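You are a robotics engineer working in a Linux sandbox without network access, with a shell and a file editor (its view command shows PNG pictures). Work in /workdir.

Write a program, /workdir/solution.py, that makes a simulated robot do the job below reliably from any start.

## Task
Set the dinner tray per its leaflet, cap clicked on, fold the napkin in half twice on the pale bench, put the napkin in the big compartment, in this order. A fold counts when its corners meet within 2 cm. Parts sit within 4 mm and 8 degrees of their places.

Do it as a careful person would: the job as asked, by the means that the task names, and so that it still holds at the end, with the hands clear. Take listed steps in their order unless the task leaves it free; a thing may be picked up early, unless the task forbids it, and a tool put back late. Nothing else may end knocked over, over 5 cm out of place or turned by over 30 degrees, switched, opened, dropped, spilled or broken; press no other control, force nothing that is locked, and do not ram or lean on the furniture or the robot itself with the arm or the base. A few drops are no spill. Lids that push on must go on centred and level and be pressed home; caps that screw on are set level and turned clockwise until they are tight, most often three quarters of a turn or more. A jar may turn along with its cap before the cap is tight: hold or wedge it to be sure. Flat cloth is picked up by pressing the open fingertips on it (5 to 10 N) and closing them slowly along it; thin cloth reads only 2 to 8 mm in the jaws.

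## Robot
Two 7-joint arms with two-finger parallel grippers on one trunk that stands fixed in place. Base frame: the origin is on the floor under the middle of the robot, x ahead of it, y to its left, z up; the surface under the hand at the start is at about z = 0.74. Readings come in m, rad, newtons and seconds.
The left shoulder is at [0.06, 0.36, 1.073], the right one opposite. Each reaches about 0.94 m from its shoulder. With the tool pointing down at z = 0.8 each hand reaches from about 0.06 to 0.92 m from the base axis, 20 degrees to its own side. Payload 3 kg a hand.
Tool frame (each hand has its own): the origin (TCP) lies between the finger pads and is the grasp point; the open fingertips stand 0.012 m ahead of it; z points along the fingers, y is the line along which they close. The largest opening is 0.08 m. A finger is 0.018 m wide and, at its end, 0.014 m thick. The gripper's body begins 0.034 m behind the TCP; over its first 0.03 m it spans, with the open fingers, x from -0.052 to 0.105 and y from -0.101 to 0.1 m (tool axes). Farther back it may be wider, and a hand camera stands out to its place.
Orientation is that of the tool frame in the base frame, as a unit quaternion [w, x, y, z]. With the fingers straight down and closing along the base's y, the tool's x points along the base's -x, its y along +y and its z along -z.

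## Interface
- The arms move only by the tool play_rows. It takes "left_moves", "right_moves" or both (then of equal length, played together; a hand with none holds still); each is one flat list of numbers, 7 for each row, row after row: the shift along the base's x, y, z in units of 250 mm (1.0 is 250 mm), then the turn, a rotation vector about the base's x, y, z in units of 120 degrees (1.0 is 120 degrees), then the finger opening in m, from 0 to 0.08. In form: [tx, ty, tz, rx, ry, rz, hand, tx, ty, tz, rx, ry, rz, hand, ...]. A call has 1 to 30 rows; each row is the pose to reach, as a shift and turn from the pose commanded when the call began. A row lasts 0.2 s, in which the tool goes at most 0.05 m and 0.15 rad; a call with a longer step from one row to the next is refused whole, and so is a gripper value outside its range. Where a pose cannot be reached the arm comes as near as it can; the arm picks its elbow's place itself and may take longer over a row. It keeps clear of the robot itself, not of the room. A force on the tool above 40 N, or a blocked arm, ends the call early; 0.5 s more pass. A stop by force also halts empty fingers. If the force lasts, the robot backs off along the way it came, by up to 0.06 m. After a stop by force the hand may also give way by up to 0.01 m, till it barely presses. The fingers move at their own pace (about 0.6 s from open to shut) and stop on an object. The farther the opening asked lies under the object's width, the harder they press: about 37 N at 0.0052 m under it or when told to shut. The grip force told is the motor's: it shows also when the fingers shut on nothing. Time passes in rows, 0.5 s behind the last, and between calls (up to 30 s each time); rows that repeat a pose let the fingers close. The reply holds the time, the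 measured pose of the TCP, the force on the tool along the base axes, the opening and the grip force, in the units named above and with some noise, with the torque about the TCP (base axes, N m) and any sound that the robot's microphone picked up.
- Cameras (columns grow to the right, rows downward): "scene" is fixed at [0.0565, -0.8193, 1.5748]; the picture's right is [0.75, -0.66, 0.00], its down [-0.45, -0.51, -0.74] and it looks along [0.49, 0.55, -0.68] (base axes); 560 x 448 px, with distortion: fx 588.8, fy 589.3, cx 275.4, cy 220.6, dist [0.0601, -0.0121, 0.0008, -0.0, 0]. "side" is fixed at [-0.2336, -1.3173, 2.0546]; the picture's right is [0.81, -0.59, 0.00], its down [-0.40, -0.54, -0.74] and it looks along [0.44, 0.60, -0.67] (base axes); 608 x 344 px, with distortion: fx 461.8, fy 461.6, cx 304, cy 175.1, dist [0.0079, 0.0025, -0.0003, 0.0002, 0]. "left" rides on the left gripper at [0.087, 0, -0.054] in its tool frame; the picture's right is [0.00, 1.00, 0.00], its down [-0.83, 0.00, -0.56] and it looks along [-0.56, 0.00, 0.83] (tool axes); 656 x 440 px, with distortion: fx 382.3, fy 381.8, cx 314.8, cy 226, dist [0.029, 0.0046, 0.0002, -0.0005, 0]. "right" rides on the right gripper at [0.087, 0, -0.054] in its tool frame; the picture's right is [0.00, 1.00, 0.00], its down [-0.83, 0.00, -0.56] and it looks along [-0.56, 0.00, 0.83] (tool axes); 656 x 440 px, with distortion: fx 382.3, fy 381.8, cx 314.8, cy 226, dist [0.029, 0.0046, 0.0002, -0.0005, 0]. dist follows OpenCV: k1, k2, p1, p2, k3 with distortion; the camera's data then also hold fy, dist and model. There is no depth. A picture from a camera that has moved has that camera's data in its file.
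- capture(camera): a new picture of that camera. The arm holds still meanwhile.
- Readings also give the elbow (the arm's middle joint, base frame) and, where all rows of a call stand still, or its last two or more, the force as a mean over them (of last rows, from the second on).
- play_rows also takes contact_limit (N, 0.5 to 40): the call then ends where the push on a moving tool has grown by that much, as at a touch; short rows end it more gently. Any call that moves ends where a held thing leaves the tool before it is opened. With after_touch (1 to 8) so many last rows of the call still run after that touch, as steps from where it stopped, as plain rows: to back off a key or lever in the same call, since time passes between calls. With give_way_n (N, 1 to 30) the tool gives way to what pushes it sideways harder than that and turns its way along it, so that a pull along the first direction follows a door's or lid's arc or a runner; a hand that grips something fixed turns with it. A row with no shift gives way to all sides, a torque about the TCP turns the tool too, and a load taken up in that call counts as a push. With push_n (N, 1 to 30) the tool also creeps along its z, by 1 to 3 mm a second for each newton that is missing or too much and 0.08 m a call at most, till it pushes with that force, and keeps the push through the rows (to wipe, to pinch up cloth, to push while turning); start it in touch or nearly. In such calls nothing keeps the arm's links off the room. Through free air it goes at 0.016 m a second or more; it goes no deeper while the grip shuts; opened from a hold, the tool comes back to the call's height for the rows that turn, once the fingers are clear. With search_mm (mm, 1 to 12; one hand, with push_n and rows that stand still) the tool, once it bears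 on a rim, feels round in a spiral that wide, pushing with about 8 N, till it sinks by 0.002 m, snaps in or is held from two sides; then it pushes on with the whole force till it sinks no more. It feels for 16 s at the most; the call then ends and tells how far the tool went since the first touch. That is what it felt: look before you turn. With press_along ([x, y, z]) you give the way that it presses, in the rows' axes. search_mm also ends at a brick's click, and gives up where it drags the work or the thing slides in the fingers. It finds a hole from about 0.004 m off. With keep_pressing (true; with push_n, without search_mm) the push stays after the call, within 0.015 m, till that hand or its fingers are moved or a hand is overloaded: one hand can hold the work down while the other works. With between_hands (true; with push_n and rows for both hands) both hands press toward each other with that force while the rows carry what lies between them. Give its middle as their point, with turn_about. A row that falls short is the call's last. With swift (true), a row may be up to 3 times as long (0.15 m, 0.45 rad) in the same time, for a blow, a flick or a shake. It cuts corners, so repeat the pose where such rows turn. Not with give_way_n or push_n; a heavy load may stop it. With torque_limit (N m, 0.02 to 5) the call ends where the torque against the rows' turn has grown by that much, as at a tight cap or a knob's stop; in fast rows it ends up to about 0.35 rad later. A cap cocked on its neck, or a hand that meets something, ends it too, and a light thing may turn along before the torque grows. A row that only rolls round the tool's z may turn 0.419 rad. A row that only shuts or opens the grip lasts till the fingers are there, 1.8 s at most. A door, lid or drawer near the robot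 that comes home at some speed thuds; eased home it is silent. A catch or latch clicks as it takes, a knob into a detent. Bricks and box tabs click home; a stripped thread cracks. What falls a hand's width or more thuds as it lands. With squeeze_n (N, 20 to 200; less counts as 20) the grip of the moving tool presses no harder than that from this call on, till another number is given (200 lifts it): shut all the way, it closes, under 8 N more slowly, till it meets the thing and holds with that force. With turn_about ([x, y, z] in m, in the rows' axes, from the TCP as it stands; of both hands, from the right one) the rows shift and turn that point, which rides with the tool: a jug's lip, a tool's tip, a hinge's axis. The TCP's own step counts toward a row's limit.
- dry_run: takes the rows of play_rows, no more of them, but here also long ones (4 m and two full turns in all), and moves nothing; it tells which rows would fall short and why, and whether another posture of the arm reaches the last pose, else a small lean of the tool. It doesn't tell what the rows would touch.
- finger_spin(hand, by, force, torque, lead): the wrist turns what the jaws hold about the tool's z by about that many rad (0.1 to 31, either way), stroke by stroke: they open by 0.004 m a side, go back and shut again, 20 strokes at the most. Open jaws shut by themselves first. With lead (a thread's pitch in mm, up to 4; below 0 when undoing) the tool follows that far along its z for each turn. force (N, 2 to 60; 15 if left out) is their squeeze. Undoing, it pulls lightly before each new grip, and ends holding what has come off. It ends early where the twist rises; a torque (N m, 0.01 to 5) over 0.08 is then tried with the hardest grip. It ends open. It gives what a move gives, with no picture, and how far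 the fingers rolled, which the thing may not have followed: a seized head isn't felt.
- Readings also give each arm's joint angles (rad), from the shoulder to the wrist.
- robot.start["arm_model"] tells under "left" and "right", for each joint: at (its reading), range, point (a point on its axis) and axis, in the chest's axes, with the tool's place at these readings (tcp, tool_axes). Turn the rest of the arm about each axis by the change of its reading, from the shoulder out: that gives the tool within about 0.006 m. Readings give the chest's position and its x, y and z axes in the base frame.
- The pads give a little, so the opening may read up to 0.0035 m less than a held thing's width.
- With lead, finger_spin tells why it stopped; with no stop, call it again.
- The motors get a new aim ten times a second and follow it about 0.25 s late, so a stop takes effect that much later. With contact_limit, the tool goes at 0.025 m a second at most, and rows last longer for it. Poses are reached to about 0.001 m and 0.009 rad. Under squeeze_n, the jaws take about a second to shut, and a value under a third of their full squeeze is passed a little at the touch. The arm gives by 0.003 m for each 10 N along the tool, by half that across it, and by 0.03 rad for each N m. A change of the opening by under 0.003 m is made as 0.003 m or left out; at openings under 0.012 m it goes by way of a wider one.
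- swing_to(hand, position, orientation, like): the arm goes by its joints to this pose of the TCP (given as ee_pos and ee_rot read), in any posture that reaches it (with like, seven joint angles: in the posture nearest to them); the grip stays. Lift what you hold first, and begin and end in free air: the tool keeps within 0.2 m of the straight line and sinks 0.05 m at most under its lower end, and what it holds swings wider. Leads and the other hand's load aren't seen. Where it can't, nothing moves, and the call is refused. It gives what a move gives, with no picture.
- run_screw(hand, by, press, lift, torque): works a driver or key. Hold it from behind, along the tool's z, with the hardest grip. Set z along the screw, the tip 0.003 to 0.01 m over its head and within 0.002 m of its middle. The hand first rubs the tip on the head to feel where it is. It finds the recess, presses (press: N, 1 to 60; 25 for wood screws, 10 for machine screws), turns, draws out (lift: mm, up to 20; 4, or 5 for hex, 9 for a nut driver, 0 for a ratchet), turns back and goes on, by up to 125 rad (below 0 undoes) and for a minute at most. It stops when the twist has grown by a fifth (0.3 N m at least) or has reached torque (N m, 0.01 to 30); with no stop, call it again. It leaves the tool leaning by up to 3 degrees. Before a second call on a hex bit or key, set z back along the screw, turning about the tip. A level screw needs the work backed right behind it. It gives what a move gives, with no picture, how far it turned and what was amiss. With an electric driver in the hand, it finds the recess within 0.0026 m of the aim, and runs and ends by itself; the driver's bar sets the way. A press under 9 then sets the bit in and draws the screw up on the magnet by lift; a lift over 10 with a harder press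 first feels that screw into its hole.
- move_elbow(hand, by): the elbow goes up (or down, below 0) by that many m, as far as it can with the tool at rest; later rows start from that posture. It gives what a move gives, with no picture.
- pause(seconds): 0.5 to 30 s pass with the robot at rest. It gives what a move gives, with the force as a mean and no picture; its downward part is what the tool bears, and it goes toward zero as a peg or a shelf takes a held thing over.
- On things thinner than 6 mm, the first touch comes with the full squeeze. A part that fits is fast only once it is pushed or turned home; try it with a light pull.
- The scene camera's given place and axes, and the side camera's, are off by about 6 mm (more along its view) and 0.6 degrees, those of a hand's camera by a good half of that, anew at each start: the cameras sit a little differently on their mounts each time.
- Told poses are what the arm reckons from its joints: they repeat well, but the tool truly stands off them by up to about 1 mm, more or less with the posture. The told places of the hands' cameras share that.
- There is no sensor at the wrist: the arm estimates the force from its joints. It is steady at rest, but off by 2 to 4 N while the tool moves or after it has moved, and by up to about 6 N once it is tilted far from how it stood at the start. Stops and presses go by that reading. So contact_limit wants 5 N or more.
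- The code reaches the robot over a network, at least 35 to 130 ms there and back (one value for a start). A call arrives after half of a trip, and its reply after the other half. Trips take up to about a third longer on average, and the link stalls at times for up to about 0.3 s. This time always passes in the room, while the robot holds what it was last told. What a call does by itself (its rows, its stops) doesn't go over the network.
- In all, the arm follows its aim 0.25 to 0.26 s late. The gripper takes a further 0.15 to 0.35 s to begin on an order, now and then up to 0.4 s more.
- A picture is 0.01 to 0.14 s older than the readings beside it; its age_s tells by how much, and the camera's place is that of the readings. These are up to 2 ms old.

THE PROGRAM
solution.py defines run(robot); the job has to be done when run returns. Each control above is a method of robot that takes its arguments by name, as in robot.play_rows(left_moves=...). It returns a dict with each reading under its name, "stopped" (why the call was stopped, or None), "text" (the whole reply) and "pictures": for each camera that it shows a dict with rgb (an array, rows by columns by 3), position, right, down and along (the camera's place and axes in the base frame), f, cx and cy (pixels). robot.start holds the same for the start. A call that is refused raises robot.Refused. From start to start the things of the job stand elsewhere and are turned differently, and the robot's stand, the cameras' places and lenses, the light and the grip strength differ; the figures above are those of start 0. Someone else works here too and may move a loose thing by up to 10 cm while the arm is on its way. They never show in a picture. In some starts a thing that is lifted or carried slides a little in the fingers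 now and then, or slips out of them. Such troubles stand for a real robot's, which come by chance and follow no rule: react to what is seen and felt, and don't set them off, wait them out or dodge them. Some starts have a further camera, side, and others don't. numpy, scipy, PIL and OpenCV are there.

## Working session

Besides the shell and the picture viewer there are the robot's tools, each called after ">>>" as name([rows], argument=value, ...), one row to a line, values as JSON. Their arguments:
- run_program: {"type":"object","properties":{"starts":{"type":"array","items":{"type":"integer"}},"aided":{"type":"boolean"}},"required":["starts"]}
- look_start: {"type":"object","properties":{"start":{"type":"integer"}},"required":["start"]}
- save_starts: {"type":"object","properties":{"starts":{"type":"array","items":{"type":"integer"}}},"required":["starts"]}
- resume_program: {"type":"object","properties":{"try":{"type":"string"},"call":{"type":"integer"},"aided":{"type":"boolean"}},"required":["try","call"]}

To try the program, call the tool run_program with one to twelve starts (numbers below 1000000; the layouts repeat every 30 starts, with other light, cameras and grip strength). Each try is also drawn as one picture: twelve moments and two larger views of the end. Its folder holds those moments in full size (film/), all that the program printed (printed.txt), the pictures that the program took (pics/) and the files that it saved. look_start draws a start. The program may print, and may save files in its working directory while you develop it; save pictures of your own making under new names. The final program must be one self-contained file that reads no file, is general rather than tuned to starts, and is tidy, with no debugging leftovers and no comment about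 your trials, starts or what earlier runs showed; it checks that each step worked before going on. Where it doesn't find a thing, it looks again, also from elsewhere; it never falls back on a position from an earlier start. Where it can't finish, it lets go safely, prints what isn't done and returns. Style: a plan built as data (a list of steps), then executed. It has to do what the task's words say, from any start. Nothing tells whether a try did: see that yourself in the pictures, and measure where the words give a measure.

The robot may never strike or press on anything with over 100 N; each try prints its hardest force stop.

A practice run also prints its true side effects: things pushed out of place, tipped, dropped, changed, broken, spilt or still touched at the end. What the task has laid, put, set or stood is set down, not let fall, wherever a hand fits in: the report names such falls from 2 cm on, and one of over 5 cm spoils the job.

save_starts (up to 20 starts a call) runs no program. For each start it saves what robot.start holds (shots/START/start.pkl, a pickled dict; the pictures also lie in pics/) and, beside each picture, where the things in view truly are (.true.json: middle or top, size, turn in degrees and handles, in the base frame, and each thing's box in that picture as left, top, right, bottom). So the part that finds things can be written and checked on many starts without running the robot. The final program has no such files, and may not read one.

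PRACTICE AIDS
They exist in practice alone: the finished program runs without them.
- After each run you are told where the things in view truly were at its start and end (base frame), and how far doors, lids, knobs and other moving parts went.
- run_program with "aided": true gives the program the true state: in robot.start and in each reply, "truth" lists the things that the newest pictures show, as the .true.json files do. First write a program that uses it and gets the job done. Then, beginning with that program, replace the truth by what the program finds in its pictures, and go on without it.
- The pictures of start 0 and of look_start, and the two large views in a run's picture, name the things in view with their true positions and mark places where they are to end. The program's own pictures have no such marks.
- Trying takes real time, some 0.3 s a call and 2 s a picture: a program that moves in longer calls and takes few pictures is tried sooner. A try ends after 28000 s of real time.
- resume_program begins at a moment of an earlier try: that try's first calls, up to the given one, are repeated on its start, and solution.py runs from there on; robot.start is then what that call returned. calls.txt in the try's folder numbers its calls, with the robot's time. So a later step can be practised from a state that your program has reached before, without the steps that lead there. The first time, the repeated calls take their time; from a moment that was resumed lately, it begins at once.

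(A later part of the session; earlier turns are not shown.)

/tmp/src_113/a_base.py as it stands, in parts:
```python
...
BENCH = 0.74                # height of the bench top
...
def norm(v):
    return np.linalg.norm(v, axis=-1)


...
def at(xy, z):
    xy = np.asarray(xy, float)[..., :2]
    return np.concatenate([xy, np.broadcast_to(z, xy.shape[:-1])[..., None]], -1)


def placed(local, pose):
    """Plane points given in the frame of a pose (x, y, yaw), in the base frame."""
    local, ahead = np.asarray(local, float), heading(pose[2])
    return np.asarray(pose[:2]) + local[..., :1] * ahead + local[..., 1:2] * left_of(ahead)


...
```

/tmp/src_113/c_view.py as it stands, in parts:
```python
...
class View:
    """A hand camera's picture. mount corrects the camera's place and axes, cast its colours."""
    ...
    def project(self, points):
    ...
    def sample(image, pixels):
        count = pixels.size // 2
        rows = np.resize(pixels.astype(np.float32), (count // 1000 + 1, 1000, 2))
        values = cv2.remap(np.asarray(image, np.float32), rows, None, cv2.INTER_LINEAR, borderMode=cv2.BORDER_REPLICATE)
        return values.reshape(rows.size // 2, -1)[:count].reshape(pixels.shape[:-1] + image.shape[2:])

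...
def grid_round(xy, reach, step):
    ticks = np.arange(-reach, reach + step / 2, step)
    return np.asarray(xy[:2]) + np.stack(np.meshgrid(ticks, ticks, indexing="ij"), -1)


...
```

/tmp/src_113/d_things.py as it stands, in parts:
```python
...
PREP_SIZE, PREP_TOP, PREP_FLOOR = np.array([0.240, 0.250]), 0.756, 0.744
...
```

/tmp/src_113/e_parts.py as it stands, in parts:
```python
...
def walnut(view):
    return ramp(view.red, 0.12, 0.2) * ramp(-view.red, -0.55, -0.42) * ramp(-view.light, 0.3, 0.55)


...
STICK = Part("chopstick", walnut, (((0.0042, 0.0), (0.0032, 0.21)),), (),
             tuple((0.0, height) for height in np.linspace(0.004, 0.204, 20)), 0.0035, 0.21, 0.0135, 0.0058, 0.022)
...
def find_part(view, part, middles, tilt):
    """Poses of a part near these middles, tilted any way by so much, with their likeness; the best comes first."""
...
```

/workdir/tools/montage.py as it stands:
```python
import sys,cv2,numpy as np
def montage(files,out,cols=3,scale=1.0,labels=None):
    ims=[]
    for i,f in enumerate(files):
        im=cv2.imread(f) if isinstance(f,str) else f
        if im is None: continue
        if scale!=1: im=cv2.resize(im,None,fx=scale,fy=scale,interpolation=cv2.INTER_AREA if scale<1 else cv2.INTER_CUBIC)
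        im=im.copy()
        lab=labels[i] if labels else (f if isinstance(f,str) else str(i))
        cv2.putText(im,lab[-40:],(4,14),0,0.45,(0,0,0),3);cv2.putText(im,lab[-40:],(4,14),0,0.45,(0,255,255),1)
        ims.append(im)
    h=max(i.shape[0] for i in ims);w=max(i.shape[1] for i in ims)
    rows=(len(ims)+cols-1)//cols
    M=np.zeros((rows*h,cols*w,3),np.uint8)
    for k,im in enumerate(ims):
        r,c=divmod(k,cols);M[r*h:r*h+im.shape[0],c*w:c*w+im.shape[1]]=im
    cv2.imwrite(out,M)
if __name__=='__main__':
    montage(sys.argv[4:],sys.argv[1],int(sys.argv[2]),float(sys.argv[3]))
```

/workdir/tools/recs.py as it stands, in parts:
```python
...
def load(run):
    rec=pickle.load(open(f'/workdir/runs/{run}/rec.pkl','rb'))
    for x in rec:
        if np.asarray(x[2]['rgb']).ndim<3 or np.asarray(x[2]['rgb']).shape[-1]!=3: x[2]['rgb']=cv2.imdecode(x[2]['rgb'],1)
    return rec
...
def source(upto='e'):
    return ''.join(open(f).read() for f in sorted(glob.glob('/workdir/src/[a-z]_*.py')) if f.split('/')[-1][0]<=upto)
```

```bash
cd /workdir; grep -n "STEP lay the second" runs/115_start127/log.txt | head -3; awk '/STEP lay the second/{f=1} f' runs/115_start127/log.txt | cut -c1-210 | head -70
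```

```text
234:STEP lay the second chopstick in the slot fill_seat call 133
253:STEP lay the second chopstick in the slot check_seat call 147
262:STEP lay the second chopstick in the slot fill_seat call 151
STEP lay the second chopstick in the slot fill_seat call 133
  #134 play_rows {} rt=5.1 t=317.6 | r[16] [0.3314, 0.0749, 0.9647] F[0.7, 0.6, -1.4] o=0.0799 g=0.0
  #135 capture {'camera': 'right'} rt=1.5
LOOK 34 look_down_on right
  #136 play_rows {} rt=5.0 t=323.3 | r[7] [0.3939, 0.0912, 0.8698] F[-0.1, -0.9, -2.8] o=0.0799 g=0.0
  #137 capture {'camera': 'right'} rt=1.3
LOOK 35 close_look right
T measure chopstick err [0.3 0.8 0.5] tilt 90.0 0 yaw 89 None
  #138 play_rows {} rt=4.1 t=327.2 | r[16] [0.362, 0.0913, 0.8144] F[-0.3, -0.2, 0.0] o=0.0226 g=0.2
  #139 play_rows {'contact_limit': 6} rt=3.2 t=329.6 | r[9] [0.3628, 0.0923, 0.77] F[0.5, -0.1, -0.8] o=0.0226 g=0.0
  #140 play_rows {'squeeze_n': 40} rt=1.8 t=331.0 | r[2] [0.3628, 0.0922, 0.7701] F[0.6, -0.1, -0.9] o=0.0056 g=40.5
  #141 play_rows {} rt=1.7 t=332.2 | r[2] [0.3626, 0.0922, 0.7879] F[0.5, 0.6, -2.2] o=0.0056 g=40.9
  #142 play_rows {} rt=2.9 t=334.1 | r[16] [0.3645, -0.0481, 0.7881] F[-0.5, 0.5, -1.2] o=0.0 g=28.7 || stopped in row 8 (right hand): the held thing left the tool; the commanded pose is now the measured one
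lay the second chopstick in the slot: stopped in row 8 (right hand): the held thing left the tool; the commanded pose is now the measured one
  #143 play_rows {} rt=1.1 t=335.1 | r[2] [0.3643, -0.0489, 0.8286] F[0.0, 1.0, -0.2] o=0.0 g=28.6
  #144 play_rows {} rt=1.1 t=336.1 | r[2] [0.3715, -0.0406, 0.8896] F[0.7, -0.3, -1.7] o=0.0 g=28.6
  #145 play_rows {} rt=1.0 t=337.0 | r[2] [0.3706, -0.0412, 0.9499] F[0.2, 0.6, -1.3] o=0.0 g=28.7
  #146 swing_to {'hand': 'right', 'position': [0.3706, -0.0412, 0.9499], 'orientation': [0.003, -0.699, 0.715, -0.002], 'like': [0.7979193032682147, 0.047, 0.0, 2.581, 0.0, 0.524, -0.7502418835795698]} rt=2.4 t
  #147 play_rows {} rt=3.6 t=342.5 | r[14] [0.4998, -0.5402, 1.0707] F[-0.3, 0.0, -0.2] o=0.0799 g=0.0
STEP lay the second chopstick in the slot check_seat call 147
  #148 play_rows {} rt=2.3 t=344.9 | r[9] [0.4004, -0.5238, 0.8696] F[-0.6, 0.2, -2.4] o=0.0799 g=0.1
  #149 capture {'camera': 'right'} rt=1.6
LOOK 36 close_look right
T measure chopstick err [ 0.3 -0.1  2.1] tilt 90.0 0 yaw 90 None
  #150 play_rows {} rt=1.5 t=346.5 | r[4] [0.4353, -0.5235, 0.9051] F[-0.4, -0.8, -1.8] o=0.0799 g=0.2
  #151 capture {'camera': 'right'} rt=1.2
LOOK 37 look_at_tray right
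T offsets {'tea cup': [1.1, 0.7], 'dipping dish': [0.6, -0.2], 'tea cup lid': [-0.2, 1.4], 'vinegar flask': [0.9, -0.1], 'flask cap': [1.1, -0.5], 'chopstick': [0.5, -2.4]} [ 0.5231 -0.5238  0.1275]
STEP lay the second chopstick in the slot fill_seat call 151
  #152 play_rows {} rt=1.5 t=348.6 | r[4] [0.4008, -0.5239, 0.8691] F[0.1, 0.8, -2.6] o=0.0799 g=0.1
  #153 capture {'camera': 'right'} rt=1.1
LOOK 38 close_look right
T measure chopstick err [ 0.5 -0.4  2.1] tilt 90.0 0 yaw 90 None
  #154 play_rows {} rt=4.2 t=352.6 | r[16] [0.3811, -0.5271, 0.8151] F[0.0, 0.7, -1.0] o=0.0218 g=0.1
  #155 play_rows {'contact_limit': 6} rt=2.9 t=354.9 | r[10] [0.3794, -0.5259, 0.7836] F[-0.3, 0.0, 0.9] o=0.0215 g=0.1 || stopped in row 9 (right hand): touch
lay the second chopstick in the slot: the fingers met something beside the chopstick
  #156 play_rows {} rt=1.4 t=355.9 | r[2] [0.3804, -0.5263, 0.8232] F[-0.1, -0.1, -2.5] o=0.0218 g=0.0
  #157 play_rows {} rt=1.0 t=356.8 | r[2] [0.3895, -0.5307, 0.8904] F[0.1, 0.8, -0.4] o=0.0218 g=0.1
  #158 play_rows {} rt=1.2 t=357.8 | r[2] [0.3893, -0.5308, 0.9499] F[-0.1, 0.3, -0.1] o=0.0218 g=0.2
  #159 swing_to {'hand': 'right', 'position': [0.3893, -0.5308, 0.9499], 'orientation': [0.0, 0.71, -0.705, 0.002], 'like': [-0.4779891591087687, -0.206, 0.0, 2.812, 0.0, 0.499, -2.055856589704557]} rt=2.0 t=35
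  #160 play_rows {} rt=3.3 t=362.9 | r[14] [0.4993, -0.5404, 1.0701] F[0.1, 0.3, -0.6] o=0.0799 g=0.0
STEP lay the second chopstick in the slot check_seat call 160
  #161 play_rows {} rt=2.2 t=365.3 | r[9] [0.4009, -0.5234, 0.8697] F[0.5, -0.7, -2.7] o=0.0799 g=0.1
  #162 capture {'camera': 'right'} rt=1.8
LOOK 39 close_look right
T measure chopstick err [ 0.5 -0.4  2.1] tilt 90.0 0 yaw 90 None
  #163 play_rows {} rt=1.4 t=366.8 | r[4] [0.436, -0.5243, 0.9053] F[-1.0, -0.7, -3.2] o=0.0799 g=0.1
  #164 capture {'camera': 'right'} rt=1.3
LOOK 40 look_at_tray right
T offsets {'tea cup': [1.1, 0.7], 'dipping dish': [0.6, -0.2], 'tea cup lid': [-0.2, 1.4], 'vinegar flask': [0.9, -0.1], 'flask cap': [1.1, -0.5], 'chopstick': [0.5, -2.4]} [ 0.5233 -0.5238  0.0722]
STEP lay the second chopstick in the slot fill_seat call 164
  #165 play_rows {} rt=2.0 t=368.8 | r[4] [0.4003, -0.5242, 0.8695] F[0.1, -0.5, -3.2] o=0.0799 g=0.0
  #166 capture {'camera': 'right'} rt=1.3
LOOK 41 close_look right
T measure chopstick err [-0.1  0.2  2.1] tilt 90.0 0 yaw 91 None
  #167 play_rows {} rt=3.9 t=372.8 | r[16] [0.3797, -0.5255, 0.8142] F[-0.8, 0.4, -0.8] o=0.0218 g=0.0
  #168 play_rows {'contact_limit': 6} rt=3.2 t=375.0 | r[9] [0.3801, -0.5263, 0.7838] F[-0.4, -0.3, 1.4] o=0.0218 g=0.0 || stopped in row 8 (right hand): touch
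lay the second chopstick in the slot: the fingers met something beside the chopstick
  #169 play_rows {} rt=1.3 t=376.0 | r[2] [0.3798, -0.5254, 0.8235] F[0.9, -0.2, -1.1] o=0.0218 g=0.1
  #170 play_rows {} rt=1.1 t=376.9 | r[2] [0.3887, -0.5298, 0.8901] F[0.9, -0.3, -0.5] o=0.0218 g=0.1
  #171 play_rows {} rt=3.0 t=380.3 | r[14] [0.5004, -0.5405, 1.0693] F[0.5, 0.6, -0.4] o=0.0795 g=0.2
STEP lay the second chopstick in the slot check_seat call 171
  #172 play_rows {} rt=2.2 t=382.7 | r[9] [0.4006, -0.5241, 0.87] F[0.8, 0.3, -3.1] o=0.0795 g=0.1
  #173 capture {'camera': 'right'} rt=1.2
LOOK 42 close_look right
T measure chopstick err [ 0.4 -0.2  2.1] tilt 90.0 0 yaw 91 None
  #174 play_rows {} rt=1.5 t=384.2 | r[4] [0.4355, -0.5239, 0.9053] F[-0.1, -1.6, -2.1] o=0.0795 g=0.1
  #175 capture {'camera': 'right'} rt=1.2
LOOK 43 look_at_tray right
T offsets {'tea cup': [1.1, 0.7], 'dipping dish': [0.6, -0.2], 'tea cup lid': [-0.2, 1.4], 'vinegar flask': [0.9, -0.1], 'flask cap': [1.1, -0.5], 'chopstick': [0.5, -2.4]} [ 0.523  -0.5236  0.0833]
```

```bash
cd /workdir; awk '/STEP lay the first/{f=1} f' runs/115_start134/log.txt | cut -c1-170 | head -90
```

```text
STEP lay the first chopstick in the slot fill_seat call 121
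  #122 play_rows {} rt=4.5 t=283.2 | r[16] [0.368, 0.0748, 0.9657] F[1.7, 0.6, -0.3] o=0.0799 g=0.2
  #123 capture {'camera': 'right'} rt=1.5
LOOK 31 look_down_on right
  #124 play_rows {} rt=3.0 t=286.5 | r[1] [0.3682, 0.0747, 0.9656] F[1.6, 2.0, 0.3] o=0.0799 g=0.0
  #125 swing_to {'hand': 'right', 'position': [0.3682, 0.0747, 0.9656], 'orientation': [-0.124, -0.258, 0.958, -0.032], 'like': [0.9544738648697584, 0.295, 0.0, 2.047, 0.
  #126 play_rows {} rt=2.2 t=290.6 | r[7] [0.4298, 0.0906, 0.8695] F[1.2, 2.0, 1.2] o=0.0799 g=0.1
  #127 capture {'camera': 'right'} rt=1.3
LOOK 32 close_look right
T measure chopstick err [-1.  -2.7  0.5] tilt 90.0 0 yaw 89 None
  #128 play_rows {} rt=4.4 t=294.6 | r[16] [0.3963, 0.0916, 0.8151] F[-1.0, -0.8, 2.2] o=0.022 g=0.1
  #129 play_rows {'contact_limit': 6} rt=2.9 t=297.2 | r[10] [0.3972, 0.0909, 0.7693] F[-0.9, -0.3, 2.1] o=0.022 g=0.1
  #130 play_rows {'squeeze_n': 40} rt=1.8 t=298.5 | r[2] [0.3971, 0.0911, 0.7693] F[-0.5, -0.2, 2.0] o=0.0058 g=34.9
  #131 play_rows {} rt=2.6 t=300.0 | r[3] [0.3975, 0.0908, 0.7947] F[0.1, 0.2, -0.6] o=0.0058 g=34.4
  #132 play_rows {} rt=5.9 t=303.8 | r[16] [0.377, -0.2074, 0.7715] F[0.7, 0.1, 0.2] o=0.0058 g=0.0
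  #133 play_rows {} rt=0.9 t=304.3 | r[16] [0.3777, -0.2133, 0.7727] F[-0.4, 1.2, 0.7] o=0.0 g=27.2 || stopped in row 1 (right hand): the held thing left the tool; the co
lay the first chopstick in the slot: stopped in row 1 (right hand): the held thing left the tool; the commanded pose is now the measured one
  #134 play_rows {} rt=1.1 t=305.2 | r[2] [0.378, -0.2138, 0.8129] F[-0.9, 0.7, 0.5] o=0.0 g=26.8
  #135 play_rows {} rt=1.3 t=306.2 | r[2] [0.3863, -0.2089, 0.8897] F[-1.7, 2.0, -1.4] o=0.0 g=27.7
  #136 play_rows {} rt=3.6 t=309.6 | r[14] [0.4999, -0.5404, 1.0698] F[-0.6, 2.6, -0.9] o=0.0799 g=0.1
STEP lay the first chopstick in the slot check_seat call 136
  #137 play_rows {} rt=3.2 t=311.9 | r[9] [0.41, -0.5259, 0.8701] F[-0.8, 2.2, 1.9] o=0.0799 g=0.1
  #138 capture {'camera': 'right'} rt=1.4
LOOK 33 close_look right
T measure none chopstick
  #139 play_rows {} rt=1.7 t=313.5 | r[4] [0.4329, -0.5266, 0.9056] F[-1.2, 2.4, -0.6] o=0.0799 g=0.1
  #140 capture {'camera': 'right'} rt=1.2
LOOK 34 look_at_tray right
T offsets {'tea cup': [0.2, 0.0], 'dipping dish': [0.2, -1.3], 'tea cup lid': [-0.4, -1.1], 'vinegar flask': [-0.7, 1.1], 'flask cap': [-0.3, -0.4]} [ 0.5205 -0.5269 -0.0
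STEP lay the first chopstick in the slot fill_seat call 140
  #141 play_rows {} rt=2.2 t=315.6 | r[4] [0.4098, -0.5264, 0.8692] F[-0.3, 1.6, 1.1] o=0.0799 g=0.0
  #142 capture {'camera': 'right'} rt=1.8
LOOK 35 close_look right
T measure none chopstick
  #143 play_rows {} rt=3.1 t=318.3 | r[10] [0.3705, -0.2075, 0.9647] F[-0.1, 2.1, -0.5] o=0.0799 g=0.2
  #144 capture {'camera': 'right'} rt=1.3
LOOK 36 look_down_on right
T found chopstick 90 []
  #145 play_rows {} rt=4.5 t=322.2 | r[8] [0.3328, 0.0771, 0.9657] F[-0.7, 0.5, 0.2] o=0.0799 g=0.1
  #146 capture {'camera': 'right'} rt=1.4
LOOK 37 look_down_on right
  #147 play_rows {} rt=3.8 t=325.6 | r[7] [0.3946, 0.0908, 0.8697] F[0.1, 2.2, 0.9] o=0.0799 g=0.0
  #148 capture {'camera': 'right'} rt=1.5
LOOK 38 close_look right
T measure chopstick err [-1.  -2.4  0.5] tilt 90.0 0 yaw 88 None
  #149 play_rows {} rt=5.5 t=329.5 | r[16] [0.3622, 0.0928, 0.8143] F[0.4, 1.4, 1.3] o=0.0216 g=0.0
  #150 play_rows {'contact_limit': 6} rt=2.7 t=331.9 | r[9] [0.3639, 0.0927, 0.7695] F[0.0, 0.0, 0.7] o=0.0216 g=0.0
  #151 play_rows {'squeeze_n': 40} rt=2.0 t=333.3 | r[2] [0.3635, 0.0928, 0.77] F[0.7, 2.2, 0.1] o=0.0058 g=35.0
  #152 play_rows {} rt=2.9 t=334.6 | r[2] [0.363, 0.0922, 0.7879] F[0.8, 1.0, -0.1] o=0.0058 g=34.7
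  #153 play_rows {} rt=7.7 t=338.3 | r[16] [0.3708, -0.2261, 0.7762] F[-0.8, 3.6, 0.9] o=0.0058 g=35.1
  #154 play_rows {} rt=7.3 t=341.9 | r[15] [0.3776, -0.5272, 0.8582] F[-0.7, 3.1, 1.3] o=0.0058 g=34.9
  #155 play_rows {} rt=2.7 t=343.2 | r[4] [0.3777, -0.5264, 0.8] F[0.2, 1.7, 1.1] o=0.0058 g=35.4
  #156 play_rows {'contact_limit': 6} rt=3.0 t=345.0 | r[6] [0.3773, -0.5278, 0.7705] F[0.3, 1.4, 2.2] o=0.0058 g=34.5
  #157 play_rows {} rt=1.7 t=346.2 | r[1] [0.3772, -0.5278, 0.7705] F[0.3, 1.2, 2.2] o=0.0126 g=0.1
  #158 play_rows {} rt=1.8 t=347.3 | r[3] [0.3774, -0.5283, 0.8302] F[-1.5, 1.1, -0.1] o=0.0126 g=0.1
STEP lay the first chopstick in the slot check_seat call 158
  #159 play_rows {} rt=4.7 t=351.2 | r[16] [0.4099, -0.526, 0.8699] F[0.6, 0.8, 0.3] o=0.0799 g=0.1
  #160 capture {'camera': 'right'} rt=2.1
LOOK 39 close_look right
T measure chopstick err [-1.  -3.6 -0. ] tilt 90.0 0 yaw 89 None
  #161 play_rows {} rt=2.0 t=352.6 | r[3] [0.4099, -0.5268, 0.9499] F[0.6, 1.4, -0.2] o=0.0799 g=0.1
  #162 swing_to {'hand': 'right', 'position': [0.4099, -0.5268, 0.9499], 'orientation': [-0.257, -0.002, 0.966, 0.002], 'like': [-0.4429760332478601, 0.319, 0.0, 2.4, 0.0
  #163 play_rows {} rt=1.9 t=356.7 | r[4] [0.4328, -0.5264, 0.9062] F[0.2, 2.5, -0.4] o=0.0799 g=0.1
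  #164 capture {'camera': 'right'} rt=1.4
LOOK 40 look_at_tray right
T offsets {'tea cup': [0.2, 0.0], 'dipping dish': [0.2, -1.3], 'tea cup lid': [-0.4, -1.1], 'vinegar flask': [-0.7, 1.1], 'flask cap': [-0.3, -0.4]} [ 0.5207 -0.5268 -0.0
STEP lay the first chopstick in the slot fill_seat call 164
  #165 play_rows {} rt=2.8 t=358.6 | r[4] [0.4098, -0.5267, 0.8693] F[0.4, 2.7, 1.1] o=0.0799 g=0.0
  #166 capture {'camera': 'right'} rt=1.4
LOOK 41 close_look right
T measure chopstick err [-1.4 -2.6 -0. ] tilt 90.0 0 yaw 89 None
STEP lay the first chopstick in the slot check_seat call 166
  #167 play_rows {} rt=1.7 t=360.1 | r[4] [0.4094, -0.5269, 0.8701] F[0.2, 2.0, 0.7] o=0.0799 g=0.1
  #168 capture {'camera': 'right'} rt=1.4
LOOK 42 close_look right
T measure chopstick err [-0.9 -2.6 -0. ] tilt 90.0 0 yaw 89 None
  #169 play_rows {} rt=2.0 t=361.7 | r[4] [0.4329, -0.5267, 0.9052] F[-0.9, 2.1, -1.8] o=0.0799 g=0.1
  #170 capture {'camera': 'right'} rt=1.5
LOOK 43 look_at_tray right
T offsets {'tea cup': [0.2, 0.0], 'dipping dish': [0.2, -1.3], 'tea cup lid': [-0.4, -1.1], 'vinegar flask': [-0.7, 1.1], 'flask cap': [-0.3, -0.4]} [ 0.5208 -0.5267 -0.0
STEP lay the first chopstick in the slot fill_seat call 170
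  #171 play_rows {} rt=2.3 t=363.5 | r[4] [0.4095, -0.5257, 0.8702] F[-0.1, 0.1, 1.5] o=0.0799 g=0.1
  #172 capture {'camera': 'right'} rt=1.5
LOOK 44 close_look right
T measure chopstick err [-1.2 -2.9 -0. ] tilt 90.0 0 yaw 89 None
  #173 play_rows {} rt=5.5 t=367.6 | r[17] [0.3508, -0.5305, 0.7838] F[-0.6, 2.2, 2.1] o=0.0295 g=0.0
  #174 play_rows {'contact_limit': 5} rt=2.9 t=369.4 | r[6] [0.3516, -0.5306, 0.7725] F[-0.3, 1.7, 1.0] o=0.0295 g=0.6 || stopped in row 6 (right hand): touch
  #175 play_rows {} rt=3.2 t=370.8 | r[4] [0.3521, -0.5267, 0.7726] F[-1.7, -0.5, 4.0] o=0.0295 g=0.1
  #176 play_rows {} rt=3.0 t=371.9 | r[3] [0.352, -0.5256, 0.8317] F[0.6, 0.7, -1.1] o=0.0295 g=0.1
STEP lay the first chopstick in the slot check_seat call 176
```

```bash
cd /workdir; awk '/STEP lay the first/{f=1} f' runs/115_start134/log.txt | grep -v "^  #" | cut -c1-200 | sed -n 30,120p
```

```text
LOOK 43 look_at_tray right
T offsets {'tea cup': [0.2, 0.0], 'dipping dish': [0.2, -1.3], 'tea cup lid': [-0.4, -1.1], 'vinegar flask': [-0.7, 1.1], 'flask cap': [-0.3, -0.4]} [ 0.5208 -0.5267 -0.0909]
STEP lay the first chopstick in the slot fill_seat call 170
LOOK 44 close_look right
T measure chopstick err [-1.2 -2.9 -0. ] tilt 90.0 0 yaw 89 None
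STEP lay the first chopstick in the slot check_seat call 176
LOOK 45 close_look right
T measure chopstick err [-0.7 -2.4 -0. ] tilt 90.0 0 yaw 89 None
LOOK 46 look_at_tray right
T offsets {'tea cup': [0.2, 0.0], 'dipping dish': [0.2, -1.3], 'tea cup lid': [-0.4, -1.1], 'vinegar flask': [-0.7, 1.1], 'flask cap': [-0.3, -0.4], 'chopstick': [-0.4, 0.1]} [ 0.5208 -0.5267 -0.0779]
STEP lay the second chopstick in the slot fill_seat call 182
LOOK 47 look_down_on right
T found chopstick 90 []
LOOK 48 look_down_on right
T found chopstick 90 []
LOOK 49 look_down_on right
T found chopstick 90 []
LOOK 50 look_down_on right
T found chopstick 90 []
LOOK 51 look_down_on right
T found chopstick 90 []
LOOK 52 look_down_on right
T found chopstick 90 []
LOOK 53 look_down_on right
T found chopstick 90 []
LOOK 54 look_down_on right
LOOK 55 close_look right
T measure none chopstick
LOOK 56 look_down_on right
T found chopstick 90 []
LOOK 57 look_down_on right
T found chopstick 90 []
LOOK 58 look_down_on right
T found chopstick 90 []
LOOK 59 look_down_on right
T found chopstick 90 []
LOOK 60 look_down_on right
T found chopstick 90 []
LOOK 61 look_down_on right
T found chopstick 90 []
LOOK 62 look_down_on right
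T found chopstick 90 []
LOOK 63 look_down_on right
T found chopstick 90 []
LOOK 64 look_down_on right
T found chopstick 90 []
LOOK 65 look_down_on right
LOOK 66 close_look right
T measure none chopstick
LOOK 67 look_down_on right
T found chopstick 90 []
LOOK 68 look_down_on right
T found chopstick 90 []
LOOK 69 look_down_on right
T found chopstick 90 []
LOOK 70 look_down_on right
T found chopstick 90 []
LOOK 71 look_down_on right
T found chopstick 90 []
LOOK 72 look_down_on right
T found chopstick 90 []
LOOK 73 look_down_on right
T found chopstick 90 []
LOOK 74 look_down_on right
T found chopstick 90 []
LOOK 75 look_down_on right
T found chopstick 90 []
LOOK 76 look_down_on right
LOOK 77 close_look right
T measure none chopstick
lay the second chopstick in the slot: the chopstick does not show from close by
STEP lay the second chopstick in the slot check_seat call 251
LOOK 78 close_look right
T measure chopstick err [-1.7 -2.7  1.9] tilt 90.0 0 yaw 89 None
LOOK 79 look_at_tray right
T offsets {'tea cup': [0.2, 0.0], 'dipping dish': [0.2, -1.3], 'tea cup lid': [-0.4, -1.1], 'vinegar flask': [-0.7, 1.1], 'flask cap': [-0.3, -0.4], 'chopstick': [-0.4, 0.1]} [ 0.5206 -0.5267 -0.1184]
STEP lay the second chopstick in the slot fill_seat call 255
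LOOK 80 close_look right
T measure chopstick err [-1.8 -3.  -0. ] tilt 90.0 0 yaw 89 None
STEP lay the second chopstick in the slot check_seat call 261
LOOK 81 close_look right
T measure chopstick err [-0.9 -1.4 -0. ] tilt 90.0 0 yaw 89 None
LOOK 82 look_at_tray right
LOOK 83 close_look right
T measure chopstick err [-0.8 -2.  -0. ] tilt 90.0 0 yaw 89 None
T offsets {'tea cup': [0.2, 0.0], 'dipping dish': [0.2, -1.3], 'tea cup lid': [-0.4, -1.1], 'vinegar flask': [-0.7, 1.1], 'flask cap': [-0.3, -0.4], 'chopstick': [3.0, 0.1]} [ 0.5206 -0.5267 -0.0762]
STEP lay the first chopstick in the slot fill_seat call 269
LOOK 84 look_down_on right
T found chopstick 90 []
LOOK 85 look_down_on right
T found chopstick 90 []
```

```bash
cd /workdir; cat tools/show.py tools/recs.py; python3 tools/show.py 2 0.7 "115_start134:^(36|39|44)$" "115_start127:^36$"
```

```text
import sys,pickle; sys.path.insert(0,'/workdir/tools')
from recs import *
from montage import montage
exec(source('z'))
# show.py cols scale run:tag ...
ims=[];labs=[]
for a in sys.argv[3:]:
    r,rx=a.split(':')
    for i,x in enumerate(load(r)):
        if re.fullmatch(rx,x[0]) or re.fullmatch(rx,str(i)):
            im=np.asarray(x[2]['rgb'])[...,::-1].astype(float); im=np.clip(im*235/np.percentile(im,99),0,255).astype(np.uint8).copy()
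            v=View(x[2],x[4].get('mount',np.zeros(6)))
            for t in x[3] or []:
                if t['name']=='napkin':
                    for k,p in enumerate(v.project(np.array(t['own_corners']))):
                        p=tuple(int(c) for c in p); cv2.circle(im,p,3,(255,0,255),-1); cv2.putText(im,str(k),(p[0]+4,p[1]-4+12*(k%2)),0,.55,(200,0,0),2)
            ims.append(im); labs.append(r.replace('start','s')+f' {i} '+x[0])
montage(ims,'/workdir/view/out.png',int(sys.argv[1]),float(sys.argv[2]),labs)
import pickle,cv2,numpy as np,glob,re
def load(run):
    rec=pickle.load(open(f'/workdir/runs/{run}/rec.pkl','rb'))
    for x in rec:
        if np.asarray(x[2]['rgb']).ndim<3 or np.asarray(x[2]['rgb']).shape[-1]!=3: x[2]['rgb']=cv2.imdecode(x[2]['rgb'],1)
    return rec
def runs(*pre): return sorted(d.split('/')[-1] for p in pre for d in glob.glob(f'/workdir/runs/{p}*') if glob.glob(d+'/rec.pkl'))
def source(upto='e'):
    return ''.join(open(f).read() for f in sorted(glob.glob('/workdir/src/[a-z]_*.py')) if f.split('/')[-1][0]<=upto)
```

View /workdir/view/out.png

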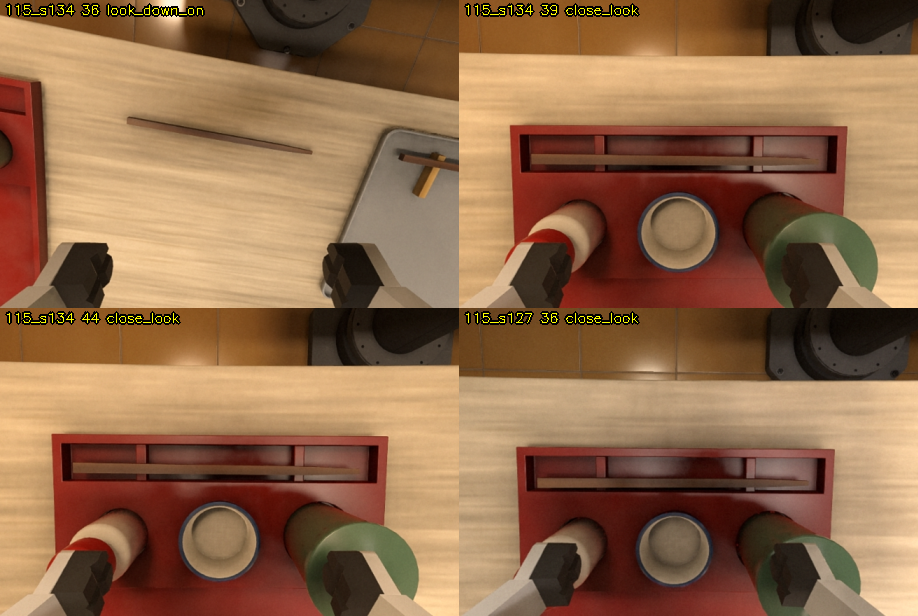

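```bash
cd /workdir; cat src/c_view.py | sed -n 1,140p; ls dev/*.py; grep -n "def \|^class" dev/pipe.py dev/cw.py | head -20
```

```text
# ---------------------------------------------------------------- pictures

BENCH_TINT = np.array([0.12, -0.23])        # log(R/G) and log(B/G) of the pale bench in neutral light
FINGER_ROW = 350                            # the fingers show from this row down


def ramp(value, low, high):
    return np.clip((value - low) / (high - low), 0, 1)


class View:
    """A hand camera's picture. mount corrects the camera's place and axes, cast its colours."""

    def __init__(self, picture, mount=np.zeros(6), cast=np.zeros(2), opening=0.0):
        self.finger_gap = 1700 * opening
        self.told = (np.array(picture["position"], float),
                     Rotation.from_matrix(np.array([picture["right"], picture["down"], picture["along"]]).T))
        self.f = np.array([picture["f"], picture.get("fy", picture["f"])], float)
        self.centre = np.array([picture["cx"], picture["cy"]], float)
        self.dist = np.array(picture.get("dist", np.zeros(5)), float)
        self.rgb = np.asarray(picture["rgb"])
        smooth = cv2.GaussianBlur(self.rgb.astype(np.float32), (0, 0), 0.8)
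        self.tone = np.sqrt(smooth / 255)
        level = np.log(smooth + 6)
        self.red = level[..., 0] - level[..., 1] - np.float32(cast[0])
        self.blue = level[..., 2] - level[..., 1] - np.float32(cast[1])
        self.light = level[..., 1] - np.percentile(level[::4, ::4, 1], 90).astype(np.float32)
        self._mount(mount)

    def _mount(self, mount):
        position, rotation = self.told
        self.origin = position + rotation.apply(mount[:3])
        self.axes = (rotation * Rotation.from_rotvec(mount[3:])).as_matrix()

    def remounted(self, mount):
        other = copy.copy(self)
        other._mount(mount)
        return other

    def colour_cast(self):
        """How far the bench's tint in this picture lies from its tint in neutral light."""
        tints = np.stack([self.red, self.blue], -1)[self.light > -0.35] - BENCH_TINT
        cast = np.zeros(2)
        for reach in (0.16, 0.08, 0.05):
            near = tints[norm(tints - cast) < reach]
            cast = np.median(near, 0) if len(near) > 2000 else cast
        return cast

    def project(self, points):
        q = (np.asarray(points, float) - self.origin) @ self.axes
        depth = np.maximum(q[..., 2], 1e-3)
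        x, y = np.clip(q[..., 0] / depth, -1.6, 1.6), np.clip(q[..., 1] / depth, -1.6, 1.6)
        k1, k2, p1, p2, k3 = self.dist
        r2 = x * x + y * y
        radial = 1 + r2 * (k1 + r2 * (k2 + r2 * k3))
        u = x * radial + 2 * p1 * x * y + p2 * (r2 + 2 * x * x)
        v = y * radial + p1 * (r2 + 2 * y * y) + 2 * p2 * x * y
        return np.stack([u, v], -1) * self.f + self.centre

    def on_plane(self, pixels, z):
        """Where the rays through these pixels meet the height z."""
        matrix = np.array([[self.f[0], 0, self.centre[0]], [0, self.f[1], self.centre[1]], [0, 0, 1]])
        flat = cv2.undistortPoints(np.asarray(pixels, float).reshape(-1, 1, 2), matrix, self.dist).reshape(-1, 2)
        rays = np.column_stack([flat, np.ones(len(flat))]) @ self.axes.T
        return (self.origin + rays * ((z - self.origin[2]) / np.minimum(rays[:, 2], -0.05))[:, None])[:, :2]

    def shows(self, pixels, margin=3):
        u, v = pixels[..., 0], pixels[..., 1]
        last_row = np.where(np.abs(u - self.centre[0]) < self.finger_gap - margin, len(self.rgb) - 1, FINGER_ROW)
        return (u > margin) & (u < self.rgb.shape[1] - 1 - margin) & (v > margin) & (v < last_row - margin)

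    @staticmethod
    def sample(image, pixels):
        count = pixels.size // 2
        rows = np.resize(pixels.astype(np.float32), (count // 1000 + 1, 1000, 2))
        values = cv2.remap(np.asarray(image, np.float32), rows, None, cv2.INTER_LINEAR, borderMode=cv2.BORDER_REPLICATE)
        return values.reshape(rows.size // 2, -1)[:count].reshape(pixels.shape[:-1] + image.shape[2:])

    def from_above(self, image, grid, z):
        """An image's values on a grid of bench points at the height z, 0 where they are out of the picture."""
        pixels = self.project(at(grid, z))
        return self.sample(image, pixels) * self.shows(pixels)

    def grain(self):
        """The structure tensor: how strongly the picture changes along u and v."""
        du, dv = (cv2.Sobel(self.tone, cv2.CV_32F, *order) / 8 for order in ((1, 0), (0, 1)))
        tensor = np.dstack([np.sum(a * b, -1) for a, b in ((du, du), (du, dv), (dv, dv))])
        return cv2.GaussianBlur(tensor, (0, 0), 1.1)

    def traced(self, points, tangents):
        """How well edges run along all strokes of each outline (outline, stroke, point, xyz), from 0 to 1."""
        pixels = self.project(points)
        u, v = np.moveaxis(unit(self.project(points + 1e-4 * tangents) - pixels), -1, 0)
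        uu, uv, vv = np.moveaxis(self.sample(self.grain, pixels), -1, 0)
        along = np.abs(uu * u * u + 2 * uv * u * v + vv * v * v)
        clear = ramp(np.sqrt(np.abs(uu + vv - along)) - 1.3 * np.sqrt(along), 0.001, 0.012)
        drawn = u * u + v * v > 0.5
        shown = drawn & self.shows(pixels)
        counts = shown.sum(-1)
        strokes = np.log(0.1 + 0.9 * np.sum(clear * shown, -1) / np.maximum(counts, 1))
        whole = np.exp(np.sum(strokes * counts, -1) / np.maximum(counts.sum(-1), 1))
        return whole * np.minimum(1, counts.sum(-1) / (0.75 * drawn.sum((-1, -2))))

    def edges(self, points, tangents, reach, image):
        """Looks across a model's outline for edges, up to reach pixels off.

        Gives the edges' pixels, their normals, and their contrast (0 where out of the picture)."""
        pixels = self.project(points)
        normals = left_of(unit(self.project(points + 1e-4 * tangents) - pixels))
        steps = np.arange(-reach - 1.5, reach + 1.6, 0.5)
        lines = self.sample(image, pixels[:, None] + steps[:, None] * normals[:, None])
        slopes = norm((lines[:, 4:] - lines[:, :-4]).reshape(len(pixels), len(steps) - 4, -1))
        before, middle, after = slopes[:, :-2], slopes[:, 1:-1], slopes[:, 2:]
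        steps = steps[3:-3]
        peaks = middle * (middle >= before) * (middle > after)
        best = np.argmax(peaks * np.exp(-0.5 * (steps / reach) ** 2), 1)
        a, b, c, contrast = (v[np.arange(len(best)), best] for v in (before, middle, after, peaks))
        offsets = steps[best] + np.clip(0.25 * (a - c) / np.minimum(a - 2 * b + c, -1e-9), -0.25, 0.25)
        return pixels + offsets[:, None] * normals, normals, contrast * self.shows(pixels)


def settle(misses, start, spread, guess, weights, scale):
    """Robust least squares from a guess on; spread tells how far each parameter may lie from start."""
    x = (guess - start) / spread
    for _ in range(6):
        here = misses(start + x * spread)
        slopes = np.stack([misses(start + (x + step) * spread) - here for step in 0.01 * np.eye(len(x))], 1) / 0.01
        weighted = slopes.T * weights / (1 + (here / scale) ** 2)
        x = x - np.linalg.solve(weighted @ slopes + np.eye(len(x)), weighted @ here + x)
    return start + x * spread


def fit_outline(model, start, spread, reaches, guide=None, guess=None, faint=0.03):
    """Moves a model's parameters till its outline lies on the pictures' edges.

    model(parameters) lists (view, points, tangents). The wide searches go by the map guide(view), if given.
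    Gives the parameters and the share of the outline in view that has an edge under it."""
    start = np.asarray(start, float)
    best = start if guess is None else guess
dev/base.py
dev/ce.py
dev/cf.py
dev/cl.py
dev/cw.py
dev/dbg.py
dev/harness.py
dev/kin.py
dev/pipe.py
dev/t1.py
dev/t2.py
dev/t3.py
dev/x.py
dev/pipe.py:2:class P(W):
dev/pipe.py:4:    def cap(s,c,tag='',keep=True):
dev/pipe.py:8:    def save(s): pickle.dump(s.rec,open('rec.pkl','wb'))
dev/pipe.py:9:def limits(L):
dev/pipe.py:15:def spreadP(L,xl,y,dx):
dev/pipe.py:27:    def spot(i,j,sg):
dev/pipe.py:39:def fold1P(L,C,xm,y0,op=0.045,side=0.014,push=14,bias=0.003):
dev/pipe.py:54:def fold2P(L,C,x0,y,ahead=0.02,op=0.05,zr=0.751,ll=0,lr=-15):
dev/pipe.py:77:def transferP(L,C,dx,bite=0.06,tilt=(0.8,2.2),zc=0.785,zr=0.7555):
dev/cw.py:2:class Abort(Exception): pass
dev/cw.py:3:def T(A,h): return tip(A,h)
dev/cw.py:5:class W(Lab):
dev/cw.py:6:    def go(s,*seq,**k):
dev/cw.py:9:    def grab(s,spots,op,push=11,need=0.0016,tries=2,top=0.7415):
dev/cw.py:25:    def unpinch(s,hands,op,push=5):
dev/cw.py:30:    def held(s): print('T held',[(s.A.opening(h),s.A.state[h+'_grasp_force']) for h in HANDS])
dev/cw.py:31:def duo(m,a,w,yl,yr,pl=0,pr=0):
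dev/cw.py:35:def tray(L,only=None):
dev/cw.py:52:def spread(L,x0=0.63,y=-0.215):
dev/cw.py:63:    def spot(i,j,sg):
```

```bash
mkdir -p /tmp/w; cd /workdir; cat > /tmp/w/st.py <<'E'
import sys; sys.path.insert(0,'/workdir/tools')
from recs import *
exec(source('z'))
R=load('115_start134')
for i in (36,47,48,54,55,65,66):
    x=R[i]; v=View(x[2],x[4]['mount'],x[4]['cast'],x[4]['right_opening'])
    ts=[t for t in x[3] or [] if 'chopstick' in t['name']]
    for t in ts:
        c=np.array(t['centre'])
        if c[2]>0.75: continue
        pose=np.r_[c,90,t.get('turn',t.get('yaw',90))]
        pts=c+np.outer(np.linspace(-.09,.09,7),[0,1,0]); px=v.project(pts)
        print(i,x[0],c,{k:t[k] for k in t if k not in('name','centre','box')} if i==36 else '')
        print('  red',v.sample(v.red,px).round(2),'blue',v.sample(v.blue,px).round(2),'light',v.sample(v.light,px).round(2),'w',v.sample(walnut(v),px).round(2))
        for z in (PREP_TOP+STICK.radius,BENCH+STICK.radius):
            g=grid_round(c,0.1,0.002).reshape(-1,2)
            print('   z',z,[(p.round(3),round(float(s),2)) for p,s in find_part(v,STICK,at(g,z),90)[:2]])
E
python3 /tmp/w/st.py
```

```text
36 look_down_on [ 0.377 -0.204  0.743] {'size': [0.21, 0.007, 0.007], 'yaw': -90.0, 'tilt': 0, 'foot_top_z': [0.74, 0.747]}
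  red [0.25 0.29 0.3  0.24 0.2  0.23 0.25] blue [-0.24 -0.26 -0.24 -0.2  -0.17 -0.2  -0.25] light [-0.65 -0.88 -1.07 -0.99 -0.83 -0.8  -0.78] w [1.   1.   1.   1.   0.99 1.   1.  ]
   z 0.7595 [(array([ 0.367, -0.206,  0.76 , 90.   , 88.385]), 0.0), (array([ 0.366, -0.207,  0.76 , 90.   , 88.51 ]), 0.0)]
   z 0.7434999999999999 [(array([ 0.372, -0.196,  0.743, 90.   , 87.594]), 0.35), (array([ 0.372, -0.196,  0.743, 90.   , 87.823]), 0.34)]
47 look_down_on [ 0.377 -0.204  0.743] 
  red [0.1  0.1  0.1  0.1  0.09 0.1  0.1 ] blue [-0.2  -0.2  -0.2  -0.2  -0.2  -0.19 -0.19] light [-0.05 -0.05 -0.05 -0.05 -0.05 -0.1  -0.16] w [0. 0. 0. 0. 0. 0. 0.]
   z 0.7595 []
   z 0.7434999999999999 []
48 look_down_on [ 0.377 -0.204  0.743] 
  red [0.24 0.24 0.26 0.25 0.22 0.22 0.28] blue [-0.22 -0.22 -0.22 -0.22 -0.19 -0.2  -0.26] light [-0.57 -0.68 -0.93 -1.05 -1.04 -1.02 -1.01] w [1. 1. 1. 1. 1. 1. 1.]
   z 0.7595 [(array([ 0.37 , -0.202,  0.76 , 90.   , 90.802]), 0.0), (array([ 0.37 , -0.202,  0.76 , 90.   , 90.802]), 0.0)]
   z 0.7434999999999999 [(array([ 0.371, -0.202,  0.743, 90.   , 88.51 ]), 0.0), (array([ 0.371, -0.203,  0.743, 90.   , 88.385]), 0.0)]
54 look_down_on [ 0.377 -0.204  0.743] 
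  red [0.27 0.31 0.33 0.33 0.28 0.33 0.32] blue [-0.28 -0.33 -0.32 -0.29 -0.26 -0.28 -0.31] light [-0.76 -0.92 -1.05 -1.17 -1.18 -1.2  -1.1 ] w [1. 1. 1. 1. 1. 1. 1.]
   z 0.7595 [(array([ 0.381, -0.206,  0.76 , 90.   , 89.531]), 0.7)]
   z 0.7434999999999999 [(array([ 0.377, -0.207,  0.743, 90.   , 89.531]), 0.95)]
55 close_look [ 0.377 -0.204  0.743] 
  red [0.25 0.22 0.21 0.27 0.31 0.29 0.31] blue [-0.25 -0.22 -0.2  -0.22 -0.26 -0.24 -0.31] light [-0.51 -0.57 -0.72 -1.05 -1.32 -1.08 -1.  ] w [0.86 1.   1.   1.   1.   1.   1.  ]
   z 0.7595 [(array([ 0.369, -0.197,  0.76 , 90.   , 91.948]), 0.18), (array([ 0.37 , -0.195,  0.76 , 90.   , 91.719]), 0.17)]
   z 0.7434999999999999 [(array([ 0.37 , -0.216,  0.743, 90.   , 91.948]), 0.15), (array([ 0.37 , -0.216,  0.743, 90.   , 91.948]), 0.15)]
65 look_down_on [ 0.377 -0.204  0.743] 
  red [0.26 0.33 0.32 0.33 0.3  0.29 0.31] blue [-0.28 -0.33 -0.29 -0.28 -0.31 -0.32 -0.31] light [-0.74 -0.94 -1.   -1.16 -1.19 -1.16 -1.08] w [1. 1. 1. 1. 1. 1. 1.]
   z 0.7595 [(array([ 0.38 , -0.206,  0.76 , 90.   , 89.427]), 0.76)]
   z 0.7434999999999999 [(array([ 0.377, -0.206,  0.743, 90.   , 89.656]), 0.89)]
66 close_look [ 0.377 -0.204  0.743] 
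  red [0.25 0.22 0.22 0.28 0.3  0.28 0.32] blue [-0.26 -0.21 -0.19 -0.22 -0.27 -0.25 -0.3 ] light [-0.52 -0.57 -0.75 -1.09 -1.3  -1.06 -0.98] w [0.89 1.   1.   1.   1.   1.   1.  ]
   z 0.7595 [(array([ 0.37 , -0.196,  0.76 , 90.   , 91.823]), 0.16), (array([ 0.37 , -0.196,  0.76 , 90.   , 91.719]), 0.16)]
   z 0.7434999999999999 [(array([ 0.371, -0.216,  0.743, 90.   , 91.823]), 0.15), (array([ 0.371, -0.216,  0.743, 90.   , 91.719]), 0.15)]
```

```bash
cd /workdir; cat > /tmp/w/st2.py <<'E'
import sys; sys.path.insert(0,'/workdir/tools')
from recs import *
exec(source('z'))
np.set_printoptions(linewidth=200,suppress=True)
R=load('115_start134')
ims=[]
for i in (36,48,54,55,39,32):
    x=R[i]; v=View(x[2],x[4]['mount'],x[4]['cast'],x[4]['right_opening'])
    ts=[t for t in x[3] or [] if 'chopstick' in t['name']]
    t=min(ts,key=lambda t:norm(v.project(np.array(t['centre']))-v.centre))
    c=np.array(t['centre'])
    grid=placed(np.stack(np.meshgrid(np.arange(-.13,.13,.0003),np.arange(-50,51)*.0003),-1),(c[0],c[1],t['yaw']%180))
    im=v.sample(v.rgb.astype(np.float32),v.project(at(grid,c[2])))
    ims.append(np.clip(im*235/np.percentile(v.rgb,99),0,255))
    g=placed(np.stack(np.meshgrid(np.arange(-.06,.06,.002),np.arange(-12,13)*.001),-1),(c[0],c[1],t['yaw']%180))
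    px=v.project(at(g,c[2]))
    print(i,x[0],v.origin.round(2))
    for n in('red','blue','light'): print('  ',n.ljust(5),(v.sample(getattr(v,n),px).mean(1)*100).round().astype(int))
cv2.imwrite('view/out.png',np.concatenate(ims)[...,::-1].astype(np.uint8))
E
python3 /tmp/w/st2.py
```

```text
36 look_down_on [ 0.3  -0.22  1.04]
   red   [12 12 13 13 13 13 13 13 17 22 25 25 25 24 24 26 24 17 14 14 15 14 14 14 14]
   blue  [-24 -24 -24 -24 -24 -23 -23 -22 -23 -25 -23 -22 -21 -21 -22 -31 -35 -29 -26 -27 -27 -27 -27 -27 -27]
   light [ -30  -32  -36  -39  -40  -42  -43  -47  -63  -83  -91  -92  -93  -93 -100 -119 -116  -85  -66  -60  -55  -51  -47  -44  -41]
48 look_down_on [ 0.38 -0.22  1.04]
   red   [12 13 13 13 13 12 12 12 12 15 20 23 24 24 24 23 20 16 14 14 14 14 14 13 13]
   blue  [-23 -24 -24 -24 -23 -23 -23 -22 -22 -22 -23 -22 -21 -21 -21 -22 -24 -25 -26 -26 -26 -25 -25 -25 -25]
   light [-35 -38 -42 -44 -46 -49 -54 -59 -64 -74 -90 -95 -97 -98 -98 -97 -89 -75 -66 -61 -56 -52 -48 -44 -41]
54 look_down_on [ 0.44 -0.31  1.04]
   red   [12 13 13 13 13 13 13 12 13 17 28 31 31 32 32 32 30 24 17 14 14 14 14 14 13]
   blue  [-24 -25 -25 -25 -24 -24 -24 -24 -23 -28 -37 -32 -30 -30 -30 -30 -31 -30 -26 -26 -26 -26 -26 -26 -26]
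   light [ -35  -38  -40  -41  -43  -46  -51  -57  -66  -92 -123 -117 -111 -113 -114 -114 -110  -93  -70  -59  -55  -51  -48  -44  -41]
55 close_look [ 0.36 -0.21  0.96]
   red   [14 15 15 15 14 14 14 13 16 23 26 26 26 26 25 23 18 15 15 14 14 14 14 14 14]
   blue  [-28 -28 -29 -28 -27 -26 -26 -25 -24 -25 -24 -23 -23 -23 -23 -26 -26 -27 -27 -27 -27 -27 -26 -26 -26]
   light [-38 -42 -44 -45 -47 -50 -57 -64 -74 -91 -97 -98 -98 -98 -97 -95 -81 -68 -61 -54 -48 -44 -40 -36 -33]
39 close_look [ 0.36 -0.53  0.96]
   red   [ 69  59  58  96 124  75  46  40  41  28  28  29  30  31  31  35  55  69  64  58  54  52  51  50  50]
   blue  [-14 -11 -10 -19 -23 -10  -5  -6 -16 -20 -23 -26 -27 -28 -28 -27 -30 -22 -14 -12 -11 -11 -11 -11 -11]
   light [-117 -101 -103 -185 -258 -224 -208 -207 -195 -122  -97  -94  -91  -88  -85  -90 -130 -156 -144 -132 -124 -120 -118 -117 -118]
32 close_look [0.38 0.09 0.96]
   red   [ 3  3  3  3  4  4  5  5  7 15 21 22 22 21 21 19 13  8  6  6  6  6  6  6  6]
   blue  [ -7  -7  -7  -7  -8  -9 -10 -10 -11 -15 -18 -19 -19 -19 -19 -18 -15 -13 -12 -12 -12 -12 -12 -12 -12]
   light [ -79  -77  -75  -74  -74  -76  -79  -81  -83  -93  -99 -100 -100 -100  -99 -102 -111 -112 -100  -85  -75  -70  -68  -66  -65]
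```

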